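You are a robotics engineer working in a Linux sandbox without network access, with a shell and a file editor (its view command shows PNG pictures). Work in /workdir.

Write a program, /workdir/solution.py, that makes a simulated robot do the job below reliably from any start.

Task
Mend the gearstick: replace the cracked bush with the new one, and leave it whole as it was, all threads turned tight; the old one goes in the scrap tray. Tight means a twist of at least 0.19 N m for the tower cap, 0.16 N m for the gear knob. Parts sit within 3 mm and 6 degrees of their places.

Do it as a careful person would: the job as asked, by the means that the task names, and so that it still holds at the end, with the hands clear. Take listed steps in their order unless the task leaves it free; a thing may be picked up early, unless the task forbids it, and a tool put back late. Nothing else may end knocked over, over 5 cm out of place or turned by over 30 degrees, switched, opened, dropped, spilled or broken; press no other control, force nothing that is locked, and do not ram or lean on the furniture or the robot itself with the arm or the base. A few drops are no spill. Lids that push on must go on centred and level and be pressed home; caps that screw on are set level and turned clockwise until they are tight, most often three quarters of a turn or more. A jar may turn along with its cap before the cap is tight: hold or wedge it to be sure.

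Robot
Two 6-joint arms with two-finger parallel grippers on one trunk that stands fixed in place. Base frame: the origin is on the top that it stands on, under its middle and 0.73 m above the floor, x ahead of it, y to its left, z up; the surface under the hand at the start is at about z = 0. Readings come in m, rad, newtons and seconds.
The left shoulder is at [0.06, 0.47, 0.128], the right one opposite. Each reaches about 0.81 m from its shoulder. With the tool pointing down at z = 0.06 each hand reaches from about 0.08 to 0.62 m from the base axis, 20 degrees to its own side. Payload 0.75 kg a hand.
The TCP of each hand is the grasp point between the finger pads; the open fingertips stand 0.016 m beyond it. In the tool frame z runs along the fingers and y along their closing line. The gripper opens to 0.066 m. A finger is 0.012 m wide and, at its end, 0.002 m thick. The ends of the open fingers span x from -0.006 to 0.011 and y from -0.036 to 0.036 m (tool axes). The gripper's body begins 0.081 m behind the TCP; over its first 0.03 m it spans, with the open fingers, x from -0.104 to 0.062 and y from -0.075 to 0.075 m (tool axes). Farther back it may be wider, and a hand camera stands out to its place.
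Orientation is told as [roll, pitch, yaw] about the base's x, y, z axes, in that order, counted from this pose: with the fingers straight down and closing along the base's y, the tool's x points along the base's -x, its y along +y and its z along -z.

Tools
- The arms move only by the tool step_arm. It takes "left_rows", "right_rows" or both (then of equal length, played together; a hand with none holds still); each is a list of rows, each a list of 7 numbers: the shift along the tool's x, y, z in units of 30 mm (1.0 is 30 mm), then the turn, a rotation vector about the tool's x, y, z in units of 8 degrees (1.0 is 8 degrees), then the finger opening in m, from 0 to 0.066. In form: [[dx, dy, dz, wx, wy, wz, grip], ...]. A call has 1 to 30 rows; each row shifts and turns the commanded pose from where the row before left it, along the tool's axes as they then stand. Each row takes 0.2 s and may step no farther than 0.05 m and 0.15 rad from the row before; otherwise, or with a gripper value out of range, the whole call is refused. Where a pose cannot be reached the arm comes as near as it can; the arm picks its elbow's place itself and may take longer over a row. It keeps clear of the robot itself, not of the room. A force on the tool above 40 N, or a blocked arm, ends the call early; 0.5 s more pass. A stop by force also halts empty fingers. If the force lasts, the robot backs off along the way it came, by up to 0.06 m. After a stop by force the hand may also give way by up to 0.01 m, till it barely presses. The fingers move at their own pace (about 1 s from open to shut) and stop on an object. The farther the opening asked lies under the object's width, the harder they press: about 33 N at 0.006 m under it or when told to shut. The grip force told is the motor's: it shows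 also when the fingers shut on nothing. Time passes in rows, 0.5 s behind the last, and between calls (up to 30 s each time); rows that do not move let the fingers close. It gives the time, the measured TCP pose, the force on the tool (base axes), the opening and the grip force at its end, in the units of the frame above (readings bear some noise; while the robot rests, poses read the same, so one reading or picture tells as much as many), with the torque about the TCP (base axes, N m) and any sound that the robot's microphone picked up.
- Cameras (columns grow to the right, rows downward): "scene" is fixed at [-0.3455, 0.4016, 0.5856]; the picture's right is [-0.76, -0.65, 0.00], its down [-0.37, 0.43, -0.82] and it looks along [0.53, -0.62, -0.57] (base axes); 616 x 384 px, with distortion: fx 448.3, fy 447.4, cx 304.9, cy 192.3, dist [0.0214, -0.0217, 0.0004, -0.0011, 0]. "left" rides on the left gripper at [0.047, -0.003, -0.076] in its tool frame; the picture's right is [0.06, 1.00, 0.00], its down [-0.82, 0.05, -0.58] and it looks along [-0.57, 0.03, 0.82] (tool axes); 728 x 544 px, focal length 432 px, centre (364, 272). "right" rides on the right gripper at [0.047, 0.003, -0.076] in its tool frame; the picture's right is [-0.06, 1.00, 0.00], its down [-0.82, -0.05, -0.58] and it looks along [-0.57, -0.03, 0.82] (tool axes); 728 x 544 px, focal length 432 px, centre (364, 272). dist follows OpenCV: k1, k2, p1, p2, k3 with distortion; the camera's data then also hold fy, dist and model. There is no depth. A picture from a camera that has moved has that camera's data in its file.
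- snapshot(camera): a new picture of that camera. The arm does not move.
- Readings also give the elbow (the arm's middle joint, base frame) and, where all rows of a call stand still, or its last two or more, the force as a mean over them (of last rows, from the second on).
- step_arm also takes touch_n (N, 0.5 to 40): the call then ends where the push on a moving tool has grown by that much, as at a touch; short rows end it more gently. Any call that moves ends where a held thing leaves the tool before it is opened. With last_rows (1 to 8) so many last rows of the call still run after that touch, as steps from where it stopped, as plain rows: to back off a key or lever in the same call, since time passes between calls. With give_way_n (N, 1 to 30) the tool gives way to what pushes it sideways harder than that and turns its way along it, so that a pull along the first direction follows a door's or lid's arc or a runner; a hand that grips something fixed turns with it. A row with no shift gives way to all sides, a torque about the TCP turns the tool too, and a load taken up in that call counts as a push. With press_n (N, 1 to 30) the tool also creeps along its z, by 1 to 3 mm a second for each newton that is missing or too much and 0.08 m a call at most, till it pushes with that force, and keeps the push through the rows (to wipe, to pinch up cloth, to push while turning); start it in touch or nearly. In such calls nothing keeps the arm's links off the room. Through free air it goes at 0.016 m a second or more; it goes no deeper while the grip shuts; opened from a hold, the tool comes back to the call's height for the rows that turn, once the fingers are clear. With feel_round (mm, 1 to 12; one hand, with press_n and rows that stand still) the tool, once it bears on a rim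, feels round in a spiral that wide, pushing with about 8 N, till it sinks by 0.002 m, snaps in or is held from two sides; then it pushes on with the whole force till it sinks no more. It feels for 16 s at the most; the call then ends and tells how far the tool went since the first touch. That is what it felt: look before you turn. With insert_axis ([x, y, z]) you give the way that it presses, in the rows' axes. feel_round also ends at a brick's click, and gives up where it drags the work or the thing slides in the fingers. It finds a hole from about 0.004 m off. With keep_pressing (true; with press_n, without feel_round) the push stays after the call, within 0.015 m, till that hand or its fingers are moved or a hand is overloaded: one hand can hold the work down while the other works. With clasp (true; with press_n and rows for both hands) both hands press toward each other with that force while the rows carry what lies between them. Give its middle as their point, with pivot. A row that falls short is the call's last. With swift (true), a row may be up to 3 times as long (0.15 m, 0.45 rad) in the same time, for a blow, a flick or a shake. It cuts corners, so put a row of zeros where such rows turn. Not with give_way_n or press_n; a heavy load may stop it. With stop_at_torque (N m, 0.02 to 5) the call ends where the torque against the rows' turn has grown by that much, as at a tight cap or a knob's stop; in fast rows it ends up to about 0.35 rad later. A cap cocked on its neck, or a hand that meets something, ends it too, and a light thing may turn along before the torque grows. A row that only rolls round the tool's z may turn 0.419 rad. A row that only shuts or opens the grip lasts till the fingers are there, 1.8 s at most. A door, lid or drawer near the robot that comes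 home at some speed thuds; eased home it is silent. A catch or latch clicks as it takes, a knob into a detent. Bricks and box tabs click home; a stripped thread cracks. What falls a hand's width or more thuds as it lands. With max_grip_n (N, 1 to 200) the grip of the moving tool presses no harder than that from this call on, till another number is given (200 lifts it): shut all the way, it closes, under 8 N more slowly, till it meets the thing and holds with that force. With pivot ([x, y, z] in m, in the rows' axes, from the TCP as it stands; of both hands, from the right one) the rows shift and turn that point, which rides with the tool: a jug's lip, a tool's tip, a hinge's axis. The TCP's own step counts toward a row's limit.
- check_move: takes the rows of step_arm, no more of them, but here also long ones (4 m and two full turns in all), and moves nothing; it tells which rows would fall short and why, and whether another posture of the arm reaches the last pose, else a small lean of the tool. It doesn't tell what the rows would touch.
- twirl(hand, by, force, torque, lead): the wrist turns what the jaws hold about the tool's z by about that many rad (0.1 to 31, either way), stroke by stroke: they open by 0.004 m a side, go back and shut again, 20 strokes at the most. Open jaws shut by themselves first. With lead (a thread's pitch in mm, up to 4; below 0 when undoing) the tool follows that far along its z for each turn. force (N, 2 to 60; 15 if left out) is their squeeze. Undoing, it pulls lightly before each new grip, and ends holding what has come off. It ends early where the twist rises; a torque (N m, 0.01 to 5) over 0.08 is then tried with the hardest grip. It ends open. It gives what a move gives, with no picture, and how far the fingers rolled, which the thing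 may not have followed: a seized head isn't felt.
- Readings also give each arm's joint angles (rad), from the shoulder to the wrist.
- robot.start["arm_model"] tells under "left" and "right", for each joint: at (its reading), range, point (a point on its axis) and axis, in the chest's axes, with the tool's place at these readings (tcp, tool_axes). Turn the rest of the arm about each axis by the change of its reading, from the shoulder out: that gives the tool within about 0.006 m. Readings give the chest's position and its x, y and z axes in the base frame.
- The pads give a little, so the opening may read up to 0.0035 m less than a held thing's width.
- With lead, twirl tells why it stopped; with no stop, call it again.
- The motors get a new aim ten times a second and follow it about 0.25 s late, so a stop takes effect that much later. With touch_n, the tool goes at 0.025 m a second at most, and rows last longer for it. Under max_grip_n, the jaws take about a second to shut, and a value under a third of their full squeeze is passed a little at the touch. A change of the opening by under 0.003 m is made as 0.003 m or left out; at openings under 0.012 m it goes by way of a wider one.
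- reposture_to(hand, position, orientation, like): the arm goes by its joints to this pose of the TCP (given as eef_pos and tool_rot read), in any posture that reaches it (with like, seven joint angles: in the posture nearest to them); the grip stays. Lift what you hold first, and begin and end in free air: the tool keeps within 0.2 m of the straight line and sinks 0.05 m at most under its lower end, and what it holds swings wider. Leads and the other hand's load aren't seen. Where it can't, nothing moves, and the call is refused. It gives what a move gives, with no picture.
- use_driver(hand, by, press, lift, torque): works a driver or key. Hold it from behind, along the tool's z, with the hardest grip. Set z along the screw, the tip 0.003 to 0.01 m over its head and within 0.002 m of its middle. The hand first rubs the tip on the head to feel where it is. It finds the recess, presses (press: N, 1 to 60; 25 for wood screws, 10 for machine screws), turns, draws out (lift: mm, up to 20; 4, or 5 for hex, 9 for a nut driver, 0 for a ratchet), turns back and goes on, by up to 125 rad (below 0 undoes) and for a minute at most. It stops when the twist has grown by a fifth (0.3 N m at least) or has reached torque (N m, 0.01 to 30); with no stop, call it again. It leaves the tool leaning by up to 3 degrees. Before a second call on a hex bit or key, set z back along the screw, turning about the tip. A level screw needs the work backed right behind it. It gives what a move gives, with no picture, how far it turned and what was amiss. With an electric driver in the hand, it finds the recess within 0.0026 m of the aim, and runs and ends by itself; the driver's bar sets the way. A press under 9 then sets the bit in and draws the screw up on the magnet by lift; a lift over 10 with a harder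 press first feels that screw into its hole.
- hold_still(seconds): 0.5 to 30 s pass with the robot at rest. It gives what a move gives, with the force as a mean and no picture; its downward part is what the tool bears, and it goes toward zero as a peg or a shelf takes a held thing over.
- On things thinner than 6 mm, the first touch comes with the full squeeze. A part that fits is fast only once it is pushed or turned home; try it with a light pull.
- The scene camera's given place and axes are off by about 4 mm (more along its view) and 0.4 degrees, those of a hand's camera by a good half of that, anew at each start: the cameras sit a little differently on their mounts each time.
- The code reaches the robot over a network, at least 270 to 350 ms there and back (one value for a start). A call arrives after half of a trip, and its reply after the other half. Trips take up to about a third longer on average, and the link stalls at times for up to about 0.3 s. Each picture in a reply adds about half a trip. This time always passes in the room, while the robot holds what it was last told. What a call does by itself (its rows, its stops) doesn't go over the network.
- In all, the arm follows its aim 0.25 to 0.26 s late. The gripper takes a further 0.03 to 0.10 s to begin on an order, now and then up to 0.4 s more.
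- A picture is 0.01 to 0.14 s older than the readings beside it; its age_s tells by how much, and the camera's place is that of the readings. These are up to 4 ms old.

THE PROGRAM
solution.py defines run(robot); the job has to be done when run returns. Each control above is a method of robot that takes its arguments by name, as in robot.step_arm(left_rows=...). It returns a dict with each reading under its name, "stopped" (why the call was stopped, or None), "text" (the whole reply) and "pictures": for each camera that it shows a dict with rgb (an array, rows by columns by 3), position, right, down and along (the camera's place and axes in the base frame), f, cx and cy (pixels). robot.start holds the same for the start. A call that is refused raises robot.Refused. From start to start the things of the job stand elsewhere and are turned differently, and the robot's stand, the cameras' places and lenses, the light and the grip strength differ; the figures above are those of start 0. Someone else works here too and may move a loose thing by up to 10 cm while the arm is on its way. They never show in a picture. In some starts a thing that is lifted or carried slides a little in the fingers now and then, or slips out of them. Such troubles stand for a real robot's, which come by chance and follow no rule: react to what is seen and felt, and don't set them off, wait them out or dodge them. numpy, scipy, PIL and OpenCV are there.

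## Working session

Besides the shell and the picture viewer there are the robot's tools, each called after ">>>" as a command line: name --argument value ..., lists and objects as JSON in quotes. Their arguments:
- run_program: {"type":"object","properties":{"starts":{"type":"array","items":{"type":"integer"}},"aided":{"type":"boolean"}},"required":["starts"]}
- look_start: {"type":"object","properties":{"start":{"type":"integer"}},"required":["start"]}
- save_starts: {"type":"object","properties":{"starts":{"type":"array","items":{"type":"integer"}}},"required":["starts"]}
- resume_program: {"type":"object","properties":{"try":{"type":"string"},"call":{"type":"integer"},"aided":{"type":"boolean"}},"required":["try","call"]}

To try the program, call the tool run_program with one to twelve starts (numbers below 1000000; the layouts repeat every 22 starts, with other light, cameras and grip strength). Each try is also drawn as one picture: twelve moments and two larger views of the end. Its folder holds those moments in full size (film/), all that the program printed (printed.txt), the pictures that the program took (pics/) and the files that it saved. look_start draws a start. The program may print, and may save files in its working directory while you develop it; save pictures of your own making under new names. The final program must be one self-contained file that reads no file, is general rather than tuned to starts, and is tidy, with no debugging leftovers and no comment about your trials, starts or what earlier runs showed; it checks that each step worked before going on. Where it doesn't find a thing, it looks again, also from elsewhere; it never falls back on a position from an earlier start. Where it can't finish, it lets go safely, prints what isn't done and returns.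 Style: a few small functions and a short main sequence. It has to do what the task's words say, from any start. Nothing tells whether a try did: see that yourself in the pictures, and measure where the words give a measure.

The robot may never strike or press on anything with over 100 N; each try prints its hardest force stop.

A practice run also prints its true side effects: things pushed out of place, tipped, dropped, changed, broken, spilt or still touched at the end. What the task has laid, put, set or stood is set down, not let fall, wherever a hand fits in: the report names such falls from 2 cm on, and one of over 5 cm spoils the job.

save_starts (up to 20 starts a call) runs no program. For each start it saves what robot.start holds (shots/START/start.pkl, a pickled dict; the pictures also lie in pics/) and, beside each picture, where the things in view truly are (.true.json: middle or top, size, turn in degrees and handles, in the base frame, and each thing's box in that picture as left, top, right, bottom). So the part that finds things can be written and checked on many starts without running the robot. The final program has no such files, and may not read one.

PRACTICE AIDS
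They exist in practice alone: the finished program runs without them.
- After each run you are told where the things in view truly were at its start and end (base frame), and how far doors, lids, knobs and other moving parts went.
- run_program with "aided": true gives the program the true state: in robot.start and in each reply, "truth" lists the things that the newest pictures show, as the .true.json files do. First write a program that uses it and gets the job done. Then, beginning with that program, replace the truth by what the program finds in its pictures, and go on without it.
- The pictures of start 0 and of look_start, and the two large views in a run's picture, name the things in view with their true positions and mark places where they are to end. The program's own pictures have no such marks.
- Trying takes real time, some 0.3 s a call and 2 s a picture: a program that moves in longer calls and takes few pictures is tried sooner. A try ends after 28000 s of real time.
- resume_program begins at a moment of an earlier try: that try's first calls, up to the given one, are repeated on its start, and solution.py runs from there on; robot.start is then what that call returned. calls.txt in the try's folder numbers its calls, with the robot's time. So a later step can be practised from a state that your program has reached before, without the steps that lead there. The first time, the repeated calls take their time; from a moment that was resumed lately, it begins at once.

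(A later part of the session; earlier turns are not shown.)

```bash
cd /workdir; ls; ls dev | head -80; wc -l dev/sol.py; awk 'length>120' dev/sol.py | wc -l
```

```text
__pycache__
dev
pics
runs
shots
solution.py
start0
sum.py
L
M
R
S
V
arm.py
ba.py
base.py
cast.py
col.py
cover.py
dbg.py
ed.py
ex1.py
ex2.py
ex3.py
ex4.py
exh.py
f.sh
fd.pkl
fing.py
hid.py
jm.py
kin.py
lay.py
look1.py
mk
mkres
mm.py
model8.py
mont.py
plate1.py
plate2.py
plate3.py
plot.py
pr.sh
rv.py
sol.py
sol_v032.py
sol_v038.py
sol_v043.py
sol_v051.py
sol_v052.py
sol_v061.py
sol_v066.py
sol_v068.py
sol_v074.py
t1.py
t10.py
t11.py
t12.py
t13.py
t2.py
t3.py
t4.py
t5.py
t6.py
t7.py
t8.py
t9.py
t_g.py
t_g2.py
t_g3.py
t_g4.py
t_g5.py
t_hang.py
t_reg.py
tipdrop.py
vis.py
1208 dev/sol.py
0
```

```bash
cd /workdir; sed -n 1,420p dev/sol.py
```

```text
"""Mend the gearstick: take it apart, scrap the cracked bush, fit the new one and build it up again.

Things are found by their colour and measured by fitting their outlines to the edges in a hand camera's
picture. Such fits also tell each hand how far its own readings are off. Shapes are written in millimetres,
all other lengths in metres.
"""
from collections import namedtuple
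from contextlib import suppress
from dataclasses import dataclass, replace
from itertools import product

import cv2
import numpy as np
from numpy.linalg import inv, norm
from scipy.spatial.transform import Rotation


class Mishap(Exception):
    """A step did not work out."""


# ---------------------------------------------------------------- geometry

X, Y, Z = np.eye(3)


def turn(vector):
    return Rotation.from_rotvec(vector).as_matrix()


def rotvec(R):
    return Rotation.from_matrix(R).as_rotvec()


def pose(R=np.eye(3), p=(0, 0, 0)):
    T = np.eye(4)
    T[:3, :3], T[:3, 3] = R, p
    return T


def moved(T, shift):
    return pose(T[:3, :3], T[:3, 3] + shift)


def at_height(T, z):
    return moved(T, Z * (z - T[2, 3]))


def apply(T, points):
    return points @ T[:3, :3].T + T[:3, 3]


def heading(vector):
    return np.arctan2(vector[1], vector[0])


def wrap(angle):
    return (angle + np.pi) % (2 * np.pi) - np.pi


def pointing_down(yaw, lean=0.0):
    """Orientation of a tool that points down and then leans about its closing line."""
    return turn(Z * yaw) @ np.diag([-1.0, 1, -1]) @ turn(Y * lean)


def tilt_of(hold):
    """How far the tool has to lean for a part with this pose in tool axes to be upright."""
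    return np.arctan2(hold[0, 2], -hold[2, 2])


# ---------------------------------------------------------------- what the things look like

Shape = namedtuple('Shape', 'solids tops bottoms')      # convex bodies; flat faces seen from above; from below


def lathe(*profile):
    """Points of a round body with these (height, radius) pairs."""
    a = np.linspace(0, 2 * np.pi, 48, endpoint=False)
    return np.vstack([np.c_[r * np.cos(a), r * np.sin(a), np.full_like(a, z)] for z, r in profile]) / 1000


def block(x, y, *heights):
    return np.array(list(product((-x, x), (-y, y), heights))) / 1000


def turned(solids, tops=(), bottoms=()):
    return Shape([lathe(*s) for s in solids], [lathe(t) for t in tops], [lathe(b) for b in bottoms])


def raised(shape, z, floor):
    """The shape lifted by z, less what is sunk below floor."""
    return Shape(*([np.maximum(body + Z * z, (-1, -1, floor)) for body in group] for group in shape))


# Colours: bounds on log(red / green), log(blue / green) and log(green), each less that of the table's mat.
MAT = (-0.07, -0.08, -1.4), (0.06, 0.08, 1.0)
WOOD = (0.2, -0.6, -1.4), (0.48, -0.08, 1.0)
PALE = (0.06, -0.05, -0.6), (0.21, 0.17, 2.0)
BLACK = (0.06, -0.05, -4.0), (0.25, 0.2, -0.45)
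RED = (0.5, -0.3, -4.0), (3.0, 0.3, 1.0)
NAVY = (-0.2, 0.14, -2.0), (0.04, 0.38, 0.6)
BLUE = (-1.5, 0.4, -4.0), (-0.1, 2.0, 1.0)


@dataclass(frozen=True, eq=False)
class Part:
    name: str
    colour: tuple
    shape: Shape            # about its middle, z up
    seat: float             # height of its middle on the gearstick
    width: float
    grip: float             # the TCP is this far above its middle when it is held
    squeeze: float          # N
    pitch: float = 0.0      # of its thread
    thread: float = 0.0     # how far it rises on the thread
    lying: float = np.pi / 2    # its tilt when it has fallen over
    bulk: float = 0.0       # how far above its middle the middle of its outline is
    slack: float = 0.002    # how exactly its height on the lever can be seen


BUSH = turned([[(-10, 15), (-9.3, 15.5), (9.6, 15.5), (10, 14.7)]], [(9.7, 15.3), (10, 5.55)], [(-10, 15), (-10, 13.3)])
OLD_BUSH = Part('cracked bush', WOOD, BUSH, 0.064, 0.031, 0.018, 20)
NEW_BUSH = Part('new bush', PALE, BUSH, 0.064, 0.031, 0.016, 20)
SPRING = Part('spring', BLUE, turned([[(-8, 7.8), (-7, 8.8), (7, 8.8), (8, 7.8)]], [(7, 6)], [(-7, 6)]),
              0.082, 0.018, 0.011, 12, slack=0.004)
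CAP = Part('tower cap', PALE, turned([[(-22.5, 26.4), (13.6, 26.4), (17, 25.3)], [(17, 12), (22, 12)]],
                                     [(17, 25.3), (22, 12), (22, 6.6)], [(-22.5, 26.4), (-22.5, 22)]),
           0.077, 0.053, 0.010, 25, pitch=0.002, thread=0.007)
FOLDS = [[(-19, 21.7), (-12, 21.7)], [(-12, 16), (-4.8, 20), (-0.6, 14.2)], [(-0.6, 14.2), (3.4, 16.4), (7.2, 10.4)],
         [(7.2, 10.4), (10.7, 12.7), (13.7, 7.9)], [(13.7, 7.9), (18.6, 7.9)]]
GAITER = Part('gaiter', BLACK, turned(FOLDS, [(18.6, 5.3)], [(-19, 21.7), (-19, 11.6)]),
              0.113, 0.044, -0.002, 8, lying=2.0, bulk=-0.005)
KNOB = Part('gear knob', RED, turned([[(-19, 12.5), (-12.5, 13.5)], [(-12.5, 13.5), (-5.5, 16.5), (1.4, 18.7),
                                       (5.4, 19), (13, 16), (16.7, 10.5), (18.3, 3)]], [(13, 16)], [(-19, 12.5)]),
            0.171, 0.038, 0.010, 25, pitch=0.00125, thread=0.008, lying=1.4)
STACK = [NEW_BUSH, SPRING, CAP, GAITER, KNOB]

TRAY_RIM, TOWER_TOP, LEVER_TIP = 0.035, 0.062, 0.160
LEVER = turned([[(62, 5), (149, 5)], [(149, 3.9), (160, 3.9)]], [(160, 3.2)])
BASE = [turned([[(22, 21.7), (61.5, 21.7)]], [(61.5, 21.7)]), Shape([block(30.7, 43.9, 12, 22.5)], [], []),
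        Shape([block(55, 75, 0, 12.5)], [block(54.6, 74.6, 12.5)], [])]

# A finger's sharp corners, then the rest of it (tool axes, y from its pad), and the body of the gripper.
FINGER = np.array([(-23.86, 6.09, -46), (-1.69, -0.15, 14.46), (7.02, -0.08, 14.54), (8.12, 2.09, 14.21),
                   (15.76, 18.21, -23.33), (25, 60, -40), (-35, 60, -50), (-35, 8, -62)]) / 1000
GRIPPER = np.mgrid[-0.104:0.07:18j, -0.075:0.075:16j, -0.16:-0.07:7j].reshape(3, -1).T


def fingers(opening, corners=FINGER):
    return [(corners + Y * opening / 2) * (1, side, 1) for side in (1, -1)]


def below(part):
    """The parts that go on the lever before this one."""
    return STACK[:STACK.index(part)] if part in STACK else []


def lowest(part, T):
    return apply(T, np.vstack(part.shape.solids))[:, 2].min()


def top_of(part):
    return part.seat + np.vstack(part.shape.solids)[:, 2].max()


def lever_above(z):
    return raised(LEVER, 0, z)


def gearstick(parts):
    """Shapes of the gearstick with these parts on it, from the top down."""
    shapes = [raised(part.shape, part.seat, TOWER_TOP) for part in reversed(parts)] + BASE
    first = int(KNOB in parts)
    shapes.insert(first, lever_above(np.vstack(shapes[first].solids)[:, 2].max()))
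    return shapes


# ---------------------------------------------------------------- seeing

CELL = 0.004
TABLE = np.mgrid[-0.1:0.46:CELL, -0.48:0.48:CELL].transpose(1, 2, 0)
UPENDED = pose(turn(X * np.pi))
FIXED = 1e-5            # the doubt about what a fit is not to change


def tones_of(rgb):
    r, g, b = cv2.split(np.log(cv2.GaussianBlur(rgb.astype(np.float32), (0, 0), 1.2) + 6))
    return np.dstack([r - g, b - g, g])


def mat_tone(rgb):
    """The colour of the mat, which is the greenest big thing in a view of the table."""
    tones = tones_of(rgb).reshape(-1, 3)
    tones = tones[tones[:, 2] > np.percentile(tones[:, 2], 80) - 1]
    greenest = np.median(tones[np.argsort(tones[:, :2].sum(1))[:len(tones) // 4]], 0)
    return np.median(tones[(abs(tones - greenest)[:, :2] < 0.08).all(1)], 0)


def best_of(fits):
    return max(fits, key=lambda fit: fit[1])


class View:
    """A picture and the place that it was taken from."""

    def __init__(self, picture, camera, mat):
        self.focal, self.centre = picture['f'], np.array([picture['cx'], picture['cy']]) - 0.5
        self.camera, self.tones = camera, tones_of(picture['rgb']) - mat
        glare = (picture['rgb'].max(2) > 250) & (picture['rgb'].min(2) > 215)
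        self.tones[glare, :2] = np.mean(PALE, 0)[:2]        # overexposed white has lost the camera's colour cast
        self.image = cv2.GaussianBlur(np.sqrt(picture['rgb'].astype(np.float32)), (0, 0), 0.7)
        self.hidden = np.zeros(self.image.shape[:2], np.uint8)

    def project(self, points):
        points = (points - self.camera[:3, 3]) @ self.camera[:3, :3]
        return np.float32(points[..., :2] / np.maximum(points[..., 2:], 0.005) * self.focal + self.centre)

    def point_at(self, pixel, z):
        ray = self.camera[:3, :3] @ np.r_[pixel - self.centre, self.focal]
        return self.camera[:3, 3] + ray * (z - self.camera[2, 3]) / ray[2]

    def silhouette(self, solids, T, grow=0):
        mask = np.zeros_like(self.hidden)
        for body in solids:
            cv2.fillConvexPoly(mask, np.int32(cv2.convexHull(self.project(apply(T, body))) * 8), 1, shift=3)
        return cv2.dilate(mask, None, iterations=grow)

    def mask(self, colour):
        return cv2.inRange(self.tones, *colour) & 1 - self.hidden

    def from_above(self, colour, z):
        """Which cells of the table show this colour at height z."""
        pixels = self.project(np.dstack([TABLE, np.full(TABLE.shape[:2], z)]))
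        return cv2.remap(self.mask(colour), pixels, None, cv2.INTER_NEAREST)

    def is_plain(self, face, T):
        """Whether what is seen of a flat face is evenly bright."""
        seen = cv2.erode(self.silhouette([face], T), None, iterations=2) > self.hidden
        return seen.any() and np.ptp(np.percentile(self.tones[seen, 2], (15, 85))) < 0.65

    def stands_out(self, part, T):
        """1 for a part that is seen all round against other colours, less otherwise."""
        ring = self.silhouette(part.shape.solids, T, 7) - self.silhouette(part.shape.solids, T, 2) > self.hidden
        whole = 20 * part.width * self.focal / norm((self.camera - T)[:3, 3])       # pixels in such a ring
        return (ring.sum() - 0.8 * self.mask(part.colour)[ring].sum()) / max(ring.sum(), whole)

    def rim(self, body, hidden):
        """Visible points along a convex body's outline, each with its outward normal in the picture."""
        corners = cv2.convexHull(self.project(body), returnPoints=False)[:, 0]
        hull = body[np.r_[corners, corners[0]]]
        sides = np.diff(self.project(hull), axis=0)
        length = np.r_[0, np.cumsum(norm(sides, axis=1))]
        along = np.arange(1.5, min(length[-1], 5000), 3)
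        points = np.stack([np.interp(along, length, c) for c in hull.T], 1)
        normals = sides[np.searchsorted(length, along) - 1] @ [[0, -1], [1, 0]]
        u, v = np.round(self.project(points)).astype(int).T
        seen = (u > 3) & (v > 3) & (u < hidden.shape[1] - 4) & (v < hidden.shape[0] - 4)
        seen[seen] = hidden[v[seen], u[seen]] == 0
        return np.c_[points, normals / norm(normals, axis=1)[:, None]][seen]

    def outline(self, shapes, T):
        """Visible edge points and normals of shapes of which each hides the later ones."""
        edges, hidden, eye = [], self.hidden, apply(inv(T), self.camera[:3, 3])
        for solids, tops, bottoms in shapes:
            mask = self.silhouette(solids, T)
            inside = cv2.erode(mask, None, iterations=2)
            faces = [f for f in tops if f[0, 2] < eye[2]] + [f for f in bottoms if f[0, 2] > eye[2]]
            edges += [self.rim(apply(T, body), hidden | inside) for body in solids]
            edges += [self.rim(apply(T, face), hidden | 1 - inside) for face in faces]
            hidden = hidden | cv2.dilate(mask, None, iterations=2)
        return np.hsplit(np.vstack(edges), [3])

    def nearest_edges(self, pixels, normals, reach):
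        """How many pixels along each normal a clear edge lies, and how strong it is."""
        t = np.arange(-reach - 1, reach + 1.1, 0.5)
        lines = pixels[:, None] + t[:, None] * normals[:, None]
        beside = (normals @ [[0, 1], [-1, 0]])[:, None]
        colours = np.mean([cv2.remap(self.image, np.float32(lines + k * beside), None, cv2.INTER_LINEAR,
                                     borderMode=cv2.BORDER_REPLICATE) for k in (-1.5, 0, 1.5)], 0)
        slope, t = norm(colours[:, 2:] - colours[:, :-2], axis=2), t[2:-2]
        a, b, c = slope[:, :-2], slope[:, 1:-1], slope[:, 2:]
        merit = np.minimum(b, 1.5) * (b >= a) * (b >= c) * np.exp(-(t / reach) ** 2)
        best = np.arange(len(b)), merit.argmax(1)
        fraction = (a - c)[best] / np.minimum((a + c - 2 * b)[best], -1e-6) / 4
        return t[best[1]] + np.clip(fraction, -0.25, 0.25), b[best] * (merit[best] > 0)

    def fit_from(self, shapes, guess, doubt, reaches):
        T, stiffness = guess, np.diag(1 / np.square(doubt))
        for reach in reaches:
            points, normals = self.outline(shapes, T)
            if len(points) < 15:
                return guess, 0.0
            pixels = self.project(points)
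            offset, strength = self.nearest_edges(pixels, normals, reach)
            pull = np.stack([((self.project(points + 1e-3 * e) - pixels) * normals).sum(1) for e in (X, Y, Z)], 1)
            J = 1e3 * np.c_[pull, np.cross(points - T[:3, 3], pull)]
            back, x = np.r_[guess[:3, 3] - T[:3, 3], rotvec(guess[:3, :3] @ T[:3, :3].T)], np.zeros(6)
            for scale in np.array([2, 1, 0.6, 0.4, 0.3, 0.25]) * reach:
                weight = np.minimum(strength, 1) / (1 + ((offset - J @ x) / scale) ** 2) ** 2 * 4 / reach ** 2
                x = np.linalg.solve(J.T * weight @ J + stiffness, J.T * weight @ offset + stiffness @ back)
            T = pose(turn(x[3:]) @ T[:3, :3], T[:3, 3] + x[:3])
        return T, np.mean((abs(offset - J @ x) < 1) * np.minimum(strength / 0.5, 1))

    def fit(self, shapes, guesses, doubt, reaches=(16, 12, 9, 6, 4, 3, 2, 2)):
        """The pose that best lays the shapes' outlines on edges, and the share of them that then lies on one.

        doubt tells how far a guess may be off: along x, y and z, then about them.
        """
        return best_of(self.fit_from(shapes, guess, doubt, reaches) for guess in guesses)

    def fit_part(self, part, guesses, doubt, unlikely=()):
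        """The pose of a part, or None, and how well its outline and colour match.

        What comes of an unlikely guess, either way round, counts only if it is clearly better.
        """
        T, score = self.fit([part.shape], guesses, doubt)
        if unlikely:
            other, _ = self.fit([part.shape], unlikely, doubt)
            ends = around(other, 0.002) + around(other @ UPENDED, 0.002) + around(T @ UPENDED, 0.002)
            other, rival = self.fit([part.shape], ends, doubt)
            T, score = (other, rival) if rival > 1.12 * score else (T, score)
        if part is SPRING and apply(inv(T), self.camera[:3, 3])[2] < 0:     # either end of it may be the top
            T = T @ UPENDED
        area = self.silhouette(part.shape.solids, T) > self.hidden
        coloured = (area & self.mask(part.colour)).sum() / max(area.sum(), 1)
        return (T, score * coloured) if score > max(0.8 - coloured, 0.45) else (None, 0.0)


def around(T, step, axes=(X, Y)):
    """Guesses on a small grid about a pose."""
    return [moved(T, step * np.dot(k, axes)) for k in product((0, -1, 1), repeat=len(axes))]


def find_plate(view):
    """Rough pose of the gearstick's plate, or None."""
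    evidence = 1.0 * view.from_above(NAVY, 0.012) - view.from_above(MAT, 0.012) - view.from_above(WOOD, 0.012)
    grid, found = np.mgrid[-30:31, -30:31].transpose(1, 2, 0) * CELL, []
    for yaw in np.radians(np.arange(0, 180, 4)):
        outside = (abs(grid @ turn(Z * yaw)[:2, :2]) - (0.055, 0.075)).max(2)
        kernel = 2.0 * (outside < 0) - (outside < 0.02)
        match = cv2.filter2D(evidence, -1, kernel / abs(kernel).sum(), borderType=cv2.BORDER_CONSTANT)
        match[TABLE[..., 0] > 0.33] = 0
        found.append((match.max(), yaw, *TABLE.reshape(-1, 2)[match.argmax()]))
    score, yaw, x, y = max(found)
    return pose(turn(Z * yaw), (x, y, 0)) if score > 0.35 else None


def make_out(view, part, pixel):
    """Fit a part at this pixel: standing, or else upside down, aslant or lying, on the table, board or plate."""
    turns = [np.eye(3), turn(X * np.pi)]
    turns += [turn(Z * k * np.pi / 6) @ turn(X * tilt) for k in range(12) for tilt in (0.45, 1.25, part.lying)]
    stances = [pose(R, view.point_at(pixel, floor - lowest(part, pose(R)) + R[2, 2] * part.bulk) - R[:, 2] * part.bulk)
               for R in turns for floor in (0.001, 0.01, 0.019)]
    standing, doubt = around(stances[0], 0.004) + around(stances[1], 0.004), (0.01, 0.01, 0.005, 0.2, 0.2, 0.2)
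    T, match = view.fit_part(part, standing, doubt, stances[2:])
    fits = [(T, match)]
    if T is not None and T[2, 2] < 0.5:     # its ribs may have been taken for its outline: come from the outside
        nearer = [moved(U, k * (view.camera - T)[:3, 3]) for U in (T, T @ UPENDED) for k in (0.04, 0.08, 0.12)]
        fits += [view.fit_part(part, [guess], doubt) for U in nearer for guess in around(U, 0.002)]
    fits = [(T, match * view.stands_out(part, T)) for T, match in fits if T is not None and lowest(part, T) < 0.035]
    return best_of(fits + [(None, 0.0)])


def core_of(patch, radius):
    """The pixel where a patch is densest, so that a shadow joined to it counts for little."""
    density = cv2.GaussianBlur(np.float32(patch), (0, 0), 0.7 * radius, borderType=cv2.BORDER_CONSTANT)
    return np.array(cv2.minMaxLoc(density)[3])


def lies_on_ground(view, pixel, radius):
    """Whether it is mostly the mat, the board or the tray that shows round a patch of this size."""
    ring = cv2.circle(np.zeros_like(view.hidden), np.int32(pixel).tolist(), int(1.5 * radius), 1, 3) > view.hidden
    return ring.any() and (view.mask(MAT) | view.mask(WOOD) | view.mask(RED))[ring].mean() > 0.4


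def find_part(view, part, gear, near, within):
    """Pose of a part that lies about within this distance of a point, or None."""
    flange = BASE[1].solids if part.colour is PALE else []
    view.hidden |= view.silhouette([lathe((20, 27), (100, 27), (160, 6)), *flange], gear)
    margin = cv2.distanceTransform(np.pad(1 - view.hidden, 1), cv2.DIST_L2, 5)
    mask = cv2.morphologyEx(view.mask(part.colour), cv2.MORPH_OPEN, np.ones((3, 3)))
    count, labels, stats, centres = cv2.connectedComponentsWithStats(mask)
    found = [make_out(view, part, view.project(near)) if within < 0.05 else (None, 0.36)]
    for label, area, centre in zip(range(1, count), stats[1:, cv2.CC_STAT_AREA], centres[1:]):
        middle = view.point_at(centre, 0.004 + part.width / 2)
        distance = norm(middle - view.camera[:3, 3])
        radius = part.width / 2 * view.focal / distance
        in_view = margin[int(centre[1]), int(centre[0])] > 0.8 * radius and distance < 0.55
        off_robot = middle[0] > -0.07 and norm(middle[:2]) > 0.08 and np.hypot(middle[0], abs(middle[1]) - 0.47) > 0.15
        if in_view and off_robot and norm(middle - near) < within and 0.25 < area / (np.pi * radius ** 2) < 2.5:
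            if norm(middle - gear[:3, 3]) < 0.1 or lies_on_ground(view, centre, radius):
                found.append(make_out(view, part, core_of(labels == label, radius)))
    return best_of(found)[0]


def room_in(cells):
    """For each of these cells of the table, how far they reach all round it."""
    return cv2.distanceTransform(cv2.medianBlur(cells, 3), cv2.DIST_L2, 5) * CELL


def cells_at(points):
    cells = np.int32((points[..., :2] - TABLE[0, 0]) / CELL + 0.5)
    return tuple(np.clip(cells, 0, np.subtract(TABLE.shape[:2], 1)).T)


def room_in_tray(view):
    red = cv2.morphologyEx(view.from_above(RED, TRAY_RIM), cv2.MORPH_CLOSE, np.ones((11, 11)))
    return room_in(red) * (TABLE[..., 0] < 0.33) * (TABLE[..., 1] < -0.05)


def reddest(view):
    """The middle of the biggest red patch on the right of the table, and the room there."""
    room = room_in_tray(view)
    return np.r_[TABLE[room > room.max() - 0.003].mean(0), 0], room.max()


def relief(view, part, place):
    """For each cell round a part that lies in the tray or on the mat, how high a finger has to stay there."""
    tray = room_in_tray(view)
    if tray.max() > 0.026 and tray[cells_at(place[:3, 3])] > 0.008:
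```

```bash
cd /workdir; sed -n 421,820p dev/sol.py
```

```text
        return TRAY_RIM * (tray < 0.005)
    return 0.012 * (room_in(view.from_above(MAT, 0)) < 0.006) * (lowest(part, place) < 0.006)


def free_spot(view, hand):
    """The roomiest level place for a part within easy reach, or None."""
    room = np.maximum(room_in(view.from_above(MAT, 0)), room_in(view.from_above(WOOD, 0.009)))
    x, y = TABLE[..., 0], TABLE[..., 1] * hand.sign
    lever, trunk, shoulder = (norm(TABLE - p[:2], axis=2) for p in (hand.gear[:, 3], np.zeros(2), hand.pivots[0]))
    allowed = (0.05 < x) & (x < 0.3) & (y > 0.04) & (lever > 0.12) & (trunk > 0.15) & (shoulder > 0.25)
    merit = allowed * (np.minimum(room, 0.052) - 0.02 * (lever + np.maximum(0.15 - x, 0)))
    return np.r_[TABLE.reshape(-1, 2)[merit.argmax()], 0] if merit.max() > 0.028 else None


# ---------------------------------------------------------------- moving

OPEN, EMPTY = 0.066, 0.011      # the widest opening; under the other the fingers hold no part
CARRY = 0.22            # height of the TCP at which the hand and its load clear the gearstick
REACH = 0.51            # how far from its shoulder the hand surely gets at that height
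STROKE = 2.85           # how far the wrist rolls either way
MAX_LEAN = 0.65         # how far the hand may lean next to the table
ELBOW_ROOM = 0.525      # how far to the left the wall lets an elbow go
LINK, WRIST = 0.303, 0.2    # lengths of upper arm and forearm, and from the wrist to the TCP
STIFFNESS = 1300        # N per metre that the command lies beyond a touch
JOINTS = [0, 1, 3, 4, 5, 6]
DEAD_BAND = np.array([3, 9, 4.5, 1, 0.5, 3]) / 1000     # how far friction makes each joint trail its command


def clearance(points, posts):
    """How far points stay from upright posts, each a place, a radius and a height; more than 2 cm doesn't count."""
    return min([0.02] + [np.maximum(norm(points[:, :2] - p[:2], axis=1) - r, points[:, 2] - z).min()
                         for p, r, z in posts])


class Hand:
    """One arm. Its poses are corrected by what its camera has seen of the gearstick."""

    def __init__(self, robot, side, parked):
        self.robot, self.side, self.sign = robot, side, 1 if side == 'left' else -1
        self.parked = parked        # where loose parts were last seen or put
        model = robot.start['arm_model'][side]
        self.zeros, self.axes = np.array(model['at'])[JOINTS], np.array(model['axis'])[JOINTS]
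        self.pivots = np.array(model['point'])[JOINTS] + robot.start['chest position']
        self.skew, self.sag, self.trail = np.eye(3), 0.0, np.zeros(6)
        self.opening, self.load, self.hold = OPEN, None, None       # the part held, and its pose in tool axes
        self.gear = self.mat = self.spot = self.other = None
        self.read(robot.start)
        picture = robot.start['pictures'][side]
        axes = Rotation.from_matrix(np.transpose([picture[k] for k in ('right', 'down', 'along')])).as_matrix()
        self.mount = inv(self.tool) @ pose(axes, picture['position'])

    def read(self, reply):
        self.angles = np.array(reply[self.side + '_joint angles'])[JOINTS]
        R = Rotation.from_euler('xyz', reply[self.side + '_tool_rot']).as_matrix() @ pointing_down(0)
        self.reading = pose(R, reply[self.side + '_eef_pos'])
        self.width = reply[self.side + '_width']
        self.push, self.twist = reply[self.side + '_ft_force'][2], reply[self.side + '_moment'][2]

    @property
    def tool(self):
        swing = turn(self.axes[0] * self.angles[0])
        return pose(swing @ self.skew @ swing.T @ self.reading[:3, :3], self.reading[:3, 3] + Z * self.sag)

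    def set_gear(self, seen, yaw):
        """Correct the hand's pose so that the gearstick as seen stands level on the table, turned by yaw."""
        fix, swing, tcp = turn(Z * yaw) @ seen[:3, :3].T, turn(self.axes[0] * self.angles[0]), self.tool[:3, 3]
        foot = tcp + fix @ (seen[:3, 3] - tcp)
        self.skew, self.sag = swing.T @ fix @ swing @ self.skew, self.sag - foot[2]
        self.gear = pose(turn(Z * yaw), foot * (1, 1, 0))

    def look(self, in_tool_axes=False):
        picture = self.robot.snapshot(camera=self.side)['pictures'][self.side]
        if self.mat is None:
            self.mat = mat_tone(picture['rgb'])
        tool = pose() if in_tool_axes else self.tool
        view = View(picture, tool @ self.mount, self.mat)
        view.hidden = view.silhouette(fingers(self.width), tool, 3)
        if self.load and not in_tool_axes:
            view.hidden |= view.silhouette(self.load.shape.solids, tool @ self.hold, 6)
        return view

    def jacobian(self):
        T, columns = pose(), []
        for axis, pivot, angle in zip(self.axes, self.pivots, self.angles - self.zeros):
            w = T[:3, :3] @ axis
            columns.append(np.r_[np.cross(w, self.reading[:3, 3] - apply(T, pivot)), w])
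            T = T @ pose(turn(axis * angle), pivot) @ pose(p=-pivot)
        return np.transpose(columns)

    def error(self, target):
        tool = self.tool
        return np.r_[target[:3, 3] - tool[:3, 3], rotvec(target[:3, :3] @ tool[:3, :3].T)]

    def row(self, shift=(0, 0, 0), spin=(0, 0, 0)):
        return [*np.divide(shift, 0.03).tolist(), *(np.degrees(spin) / 8).tolist(), self.opening]

    def play(self, rows, **options):
        for first in range(0, len(rows), 30):
            reply = self.robot.step_arm(**{self.side + '_rows': rows[first:first + 30]}, **options)
            self.read(reply)
            if reply['stopped']:
                self.trail = np.zeros(6)
                raise Mishap(reply['stopped'])
            if self.load and self.width < EMPTY:
                raise Mishap(f'the {self.load.name} is not in the fingers')

    def shift(self, motion):
        """Shift and turn the command by six numbers in base axes."""
        step, spin = self.reading[:3, :3].T @ motion[:3], self.tool[:3, :3].T @ motion[3:]
        n = 1 + int(max(norm(step) / 0.03, norm(spin) / 0.13))
        self.play([self.row(turn(-spin * i / n) @ step / n, spin / n) for i in range(n)] + [self.row()])

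    def nudge(self, target):
        """One move to the target, with an allowance for the joints that have to reverse."""
        J, error, before = self.jacobian(), self.error(target), self.angles
        wanted = np.linalg.solve(J, error)
        trail = np.where(abs(wanted) > 0.002, np.sign(wanted) * DEAD_BAND, self.trail)
        self.shift(error + J @ (trail - self.trail))
        went = self.angles - before
        self.trail = np.where(abs(went) > 0.003, np.sign(went) * DEAD_BAND,
                              np.clip(trail + wanted - went, -DEAD_BAND, DEAD_BAND))

    def go(self, target, tolerance=0.001):
        for _ in range(6):
            self.nudge(target)
            error = self.error(target)
            if self.push > 22:
                self.ease(self.push)
                raise Mishap(f'the {self.side} hand has met something')
            if norm(error * (1, 1, 0.7, 0.06, 0.06, 0.02)) < 1.2 * tolerance:
                return
        if norm(error[:3]) > tolerance + 0.004:
            raise Mishap(f'the {self.side} hand did not get where it was sent')

    def slide(self, target, step=0.004):
        """Go straight up or down to the target in short steps; False if something holds the hand back."""
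        way, lag = np.sign(target[2, 3] - self.tool[2, 3]), 0.0
        while (left := way * (target[2, 3] - self.tool[2, 3])) > 0.002:
            z = self.tool[2, 3] + way * min(step, left + 0.001)
            self.nudge(at_height(target, z))
            lag = max(0.0, lag + way * (z - self.tool[2, 3]))
            if lag > 0.005 and -way * self.push > (11 if way > 0 else 8) or lag > 0.03:
                self.shift(np.r_[-Z * way * lag, 0, 0, 0])
                return False
        return True

    def touch_down(self, target):
        """Sink towards the target till the push on the hand rises; returns by how many newtons."""
        pushes = []
        while self.tool[2, 3] > target[2, 3] and len(pushes) < 30:
            self.nudge(at_height(target, self.tool[2, 3] - 0.003))
            pushes.append(self.push)
            friction = max(np.median(pushes[:4]), 3)
            if len(pushes) > 2 and self.push > friction + 5:
                return self.push - friction
        raise Mishap(f'the {self.load.name} found nothing to rest on')

    def ease(self, push):
        """Take this much push off the command."""
        self.shift(np.r_[Z * push / STIFFNESS, 0, 0, 0])

    def stir(self, radius, angle):
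        """Go round a small level circle while turning by this angle."""
        path = [radius * turn(Z * phase) @ X for phase in np.linspace(0, 2 * np.pi, 9)]
        steps, spin = np.diff([0 * X, *path, 0 * X], axis=0), Z * angle / 10
        self.play([self.row(turn(-spin * i) @ step, spin) for i, step in enumerate(steps)] + [self.row()])

    def roll(self, angle, pitch=0.0):
        """Turn clockwise about the tool's axis, following a thread."""
        n = 1 + int(abs(angle) / 0.41)
        self.play([self.row(Z * pitch * angle / n / (2 * np.pi), Z * angle / n)] * n)

    def release(self, opening=OPEN):
        self.opening, self.load = min(opening, OPEN), None
        self.play([self.row()])

    def grasp(self, part, place, squeeze):
        place = inv(self.tool) @ place
        across = abs(place[1, 2]) < 0.5
        self.opening, self.load = 0.0, part
        self.hold = pose(pointing_down(0, -tilt_of(place)) if across else place[:3, :3], place[:3, 3] * (1, 0, 1))
        for _ in range(5):
            before = self.width
            self.play([self.row()], max_grip_n=squeeze)
            if before - 0.001 < self.width < part.width + 0.008:
                return

    def bearing(self, point):
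        return heading(point - self.pivots[0])

    def over(self, point, z, wrist=0.0, back=0.0):
        """Pointing down at height z, this much short of a point as seen from the shoulder."""
        bearing = self.bearing(point)
        return at_height(pose(pointing_down(bearing + wrist), point - back * turn(Z * bearing) @ X), z)

    def wrist_at(self, T):
        return wrap(heading(T[:3, 1]) - np.pi / 2 - self.bearing(T[:3, 3]))

    def elbow_y(self, T):
        reach = T[:3, 3] - WRIST * T[:3, 2] - self.pivots[1]
        slope = np.arctan2(reach[2], norm(reach[:2])) + np.arccos(min(norm(reach) / (2 * LINK), 1))
        return self.pivots[1, 1] + LINK * np.cos(slope) * np.sin(heading(reach))

    def aloft(self, T):
        """This pose set upright at carrying height, within reach and with the elbow off the wall."""
        too_far = max(norm((T[:3, 3] - self.pivots[0])[:2]) - REACH, 0)
        T = self.over(T[:3, 3], max(T[2, 3], CARRY), self.wrist_at(T), too_far)
        while self.elbow_y(T) > ELBOW_ROOM - 0.015:
            T = moved(T, -Y * 0.005)
        return T

    def route(self, target):
        """Poses on the way to the target: up, round without passing the wrist's stop, across."""
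        tool = self.tool
        if norm(self.error(target) * (1, 1, 0, 0.1, 0.1, 0.1)) < 0.025:
            return []
        swing = self.wrist_at(target) - self.wrist_at(tool)
        halfway = pose(turn(Z * swing / 2) @ tool[:3, :3], (tool[:3, 3] + target[:3, 3]) / 2)
        far = abs(swing) > 2 or norm(self.error(target)[:2]) > 0.15
        return [self.aloft(T) for T in [tool] * int(tool[2, 3] < CARRY - 0.008) + [halfway] * int(far) + [target]]

    def fly(self, target, tolerance):
        for T in self.route(target):
            self.go(T, 0.008)
        if norm(self.error(target)[:3]) > tolerance or norm(self.error(target)[3:]) > 0.05:
            self.go(target, tolerance)

    def rest(self):
        home = self.over(np.array([0.29, 0.33 * self.sign, 0]), 0.24)
        if norm(self.error(home)[:3]) > 0.04:
            self.fly(home, 0.02)

    def travel(self, target, tolerance=0.006):
        self.other.rest()
        self.fly(target, tolerance)

    def can_reach(self, target):
        poses = [self.tool] + self.route(target) + [target]
        steps = [inv(a) @ b for a, b in zip(poses, poses[1:])]
        rows = [self.row(T[:3, 3], rotvec(T[:3, :3])) for T in steps]
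        return 'short' not in self.robot.check_move(**{self.side + '_rows': rows})['text']

    def choose(self, part, options):
        """Of these (merit, pose) pairs for a part near the table, a good pose that is in reach and has room."""
        stack = max([TOWER_TOP] + [top_of(other) for other in below(part)])
        fixed = [(self.gear[:3, 3], 0.005, LEVER_TIP), (self.gear[:3, 3], 0.027, stack), (np.zeros(3), 0.03, 1)]
        loose = [(p, other.width / 2, 0.055) for other, p in self.parked.items() if other is not part]
        body, ranked = np.vstack([GRIPPER, *fingers(min(part.width + 0.03, OPEN), FINGER[:5])]), []
        for merit, T in options:
            way = T, T @ pose(p=-Z * 0.07), moved(T, Z * 0.05)
            points = np.vstack([apply(P, body) for P in way])
            room = min(clearance(points, fixed), ELBOW_ROOM - max(map(self.elbow_y, way)))
            if room > 0.003 and abs(self.wrist_at(T)) < STROKE:
                room = min(room, clearance(points, loose))
                ranked.append((200 * (merit - (room < 0)) + 300 * room - abs(self.wrist_at(T)), T))
        for _, T in sorted(ranked, key=lambda option: -option[0]):
            if self.can_reach(T):
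                return T
        raise Mishap(f'the {self.side} hand has no room')


# ---------------------------------------------------------------- finding one's way

# The hand's x, y and wrist angle.
LOOKOUTS = [(0.16, 0.24, 0), (0.19, 0.19, -2.4), (0.19, 0.19, 1.6), (0.07, 0.21, 0), (0.34, 0.24, 0.5),
            (0.34, 0.31, 0.8), (0.42, 0.39, 1.2)]


def survey(hand):
    """Views that between them cover the hand's side of the table."""
    for x, y, wrist in LOOKOUTS:
        hand.travel(hand.over(np.array([x, y * hand.sign, 0]), 0.35, wrist * hand.sign), 0.015)
        yield hand.look()


def calibrate_camera(hand):
    """Find where the camera sits from where it sees the fingers."""
    shapes = [Shape(fingers(OPEN, FINGER[:5]), [], [])]
    guesses = [guess for z in np.linspace(-0.012, 0.012, 7) for guess in around(pose(p=Z * z), 0.004)]
    for _ in survey(hand):
        view = hand.look(in_tool_axes=True)
        view.hidden[:] = 0
        view.image = np.maximum(view.image, 0.6 * np.exp(hand.mat[2] / 2))      # hides the edges within a finger
        fits = [view.fit_from(shapes, guess, (0.002,) * 6, (24, 16, 9, 6, 4, 3, 2, 2)) for guess in guesses]
        T, score = max(fits, key=lambda fit: fit[1] * len(view.outline(shapes, fit[0])[0]))
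        if score > 0.42:
            hand.mount = inv(T) @ hand.mount
            return
    raise Mishap(f'the {hand.side} camera does not see the fingers')


def find_gearstick(hand, parts):
    for view in survey(hand):
        plate = find_plate(view)
        if plate is not None:
            hand.travel(hand.over(plate[:3, 3], 0.28, back=0.15), 0.015)
            view = hand.look()
            plate = find_plate(view)
        if plate is not None:
            leaning = [plate @ pose(turn([a, b, 0])) for a, b in product((0, -0.06, 0.06), repeat=2)]
            T, score = view.fit(gearstick(parts), leaning, (0.02,) * 3 + (0.1,) * 3)
            if score > 0.5:
                return hand.set_gear(T, heading(T[:3, 0]))
    raise Mishap('the gearstick is not to be seen')


def locate(hand, parts, tilt=FIXED, step=0.004):
    """Update the gearstick's place from a new view and return that; None if it is not where it was."""
    view = hand.look()
    T, score = view.fit(gearstick(parts), around(hand.gear, step), (0.005, 0.005, 0.002, tilt, tilt, 0.05))
    if score < 0.45:
        return None
    tool = hand.tool
    hand.set_gear(T, heading(T[:3, 0]))
    view.camera = hand.tool @ inv(tool) @ view.camera
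    return view


def inspect(hand, parts, back=0.06, **doubts):
    """A close view of the gearstick, which is searched for if need be."""
    for again in (hand.gear is None, True):
        if again:
            find_gearstick(hand, parts)
        hand.travel(hand.over(hand.gear[:3, 3], CARRY, back=back))
        view = locate(hand, parts, **doubts)
        if view:
            return view
    raise Mishap('the gearstick cannot be made out')


def calibrate(hand):
    """Find the hand's tilt from the upright gearstick, and its yaw from two views some way apart."""
    hand.skew, hand.sag, hand.gear = np.eye(3), 0.0, None
    hand.release()
    calibrate_camera(hand)
    read, seen = [], []
    for back in (0.16, 0.03):
        inspect(hand, STACK, back, tilt=0.03, step=0.009)
        read.append(hand.tool[:3, 3])
        seen.append(apply(inv(hand.gear), hand.tool[:3, 3]))
    hand.set_gear(hand.gear, heading(read[1] - read[0]) - heading(seen[1] - seen[0]))


def height_on_lever(hand, part, expected):
    """How far above its seat the part is; None if it is not on the lever."""
    view = inspect(hand, below(part) + [part] * expected)
    if part is not KNOB:
        view.hidden |= view.silhouette(lever_above(top_of(part)).solids, hand.gear, 2)
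    guesses = [moved(hand.gear, Z * (part.seat + rise)) for rise in (0, 0.004, 0.008, 0.014)]
    T, match = view.fit_part(part, guesses, (0.0003, 0.0003, 0.004, 0.005, 0.005, FIXED))
    if match < 0.2 or T[2, 3] < part.seat - 2 * part.slack:
        return None
    return T[2, 3] - part.seat if part is not NEW_BUSH or view.is_plain(part.shape.tops[0], T) else None


def check_hold(hand):
    """Measure how the load sits in the fingers."""
    view, part = hand.look(in_tool_axes=True), hand.load
    if part is GAITER:
        squash = (1, np.clip((hand.width + 0.001) / part.width, 0.82, 1), 1)
        part = replace(part, shape=Shape(*([body * squash for body in group] for group in part.shape)))
    slid = [pose(turn(Y * angle) @ hand.hold[:3, :3], hand.hold[:3, 3] + Z * down)
            for angle, down in ((0.25, 0.003), (-0.25, 0.003), (0, 0.011))]
    T, _ = view.fit_part(part, around(hand.hold, 0.004, (X, Z)), (0.003, 0.0005, 0.003, 0.01, 0.05, 0.01),
                         [guess for start in slid for guess in around(start, 0.004, (X, Z))])
    if T is None:
        raise Mishap(f'the {hand.load.name} cannot be made out in the fingers')
    hand.hold = T


def holds_squarely(hand):
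    """Whether the load sits well enough to go on the lever; a threaded one has to run true with the wrist."""
    part, (x, _, z) = hand.load, hand.hold[:3, 3]
    tilt, off = (0.06, 0.003) if part.pitch else (0.15, 0.006)
    return -hand.hold[2, 2] > np.cos(tilt) and abs(x) < off and abs(z - part.grip) < 0.005


# ---------------------------------------------------------------- parts on the table

YAWS = np.radians(np.arange(0, 360, 15))


def opening_for(part, place, T):
    """An opening that leaves a centimetre on each side of the part."""
    return min(np.ptp(apply(place, np.vstack(part.shape.solids)) @ T[:3, 1]) + 0.02, OPEN)


def snag(T, opening, heights):
    """The height of the highest thing that the fingers would come down on at this pose."""
    edges = np.linspace(FINGER[1:4], FINGER[[0, 4, 4]], 12).reshape(-1, 3)
    points = apply(T, np.vstack(fingers(opening, edges)))
    under = heights[cells_at(points)]
    return np.max(under * (points[:, 2] < under))


def grasps(part, place, heights=np.zeros(TABLE.shape[:2])):
    """Tool poses that close across a part or on its ends, each after its merit: best is down the part's axis."""
    axis = place[:3, 2] if abs(place[2, 2]) < 0.99 else Z * np.sign(place[2, 2])
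    leans = {0, 0.3, MAX_LEAN, min(np.arccos(axis[2]), MAX_LEAN)}
    middle, options = apply(place, Z * part.bulk), []
```

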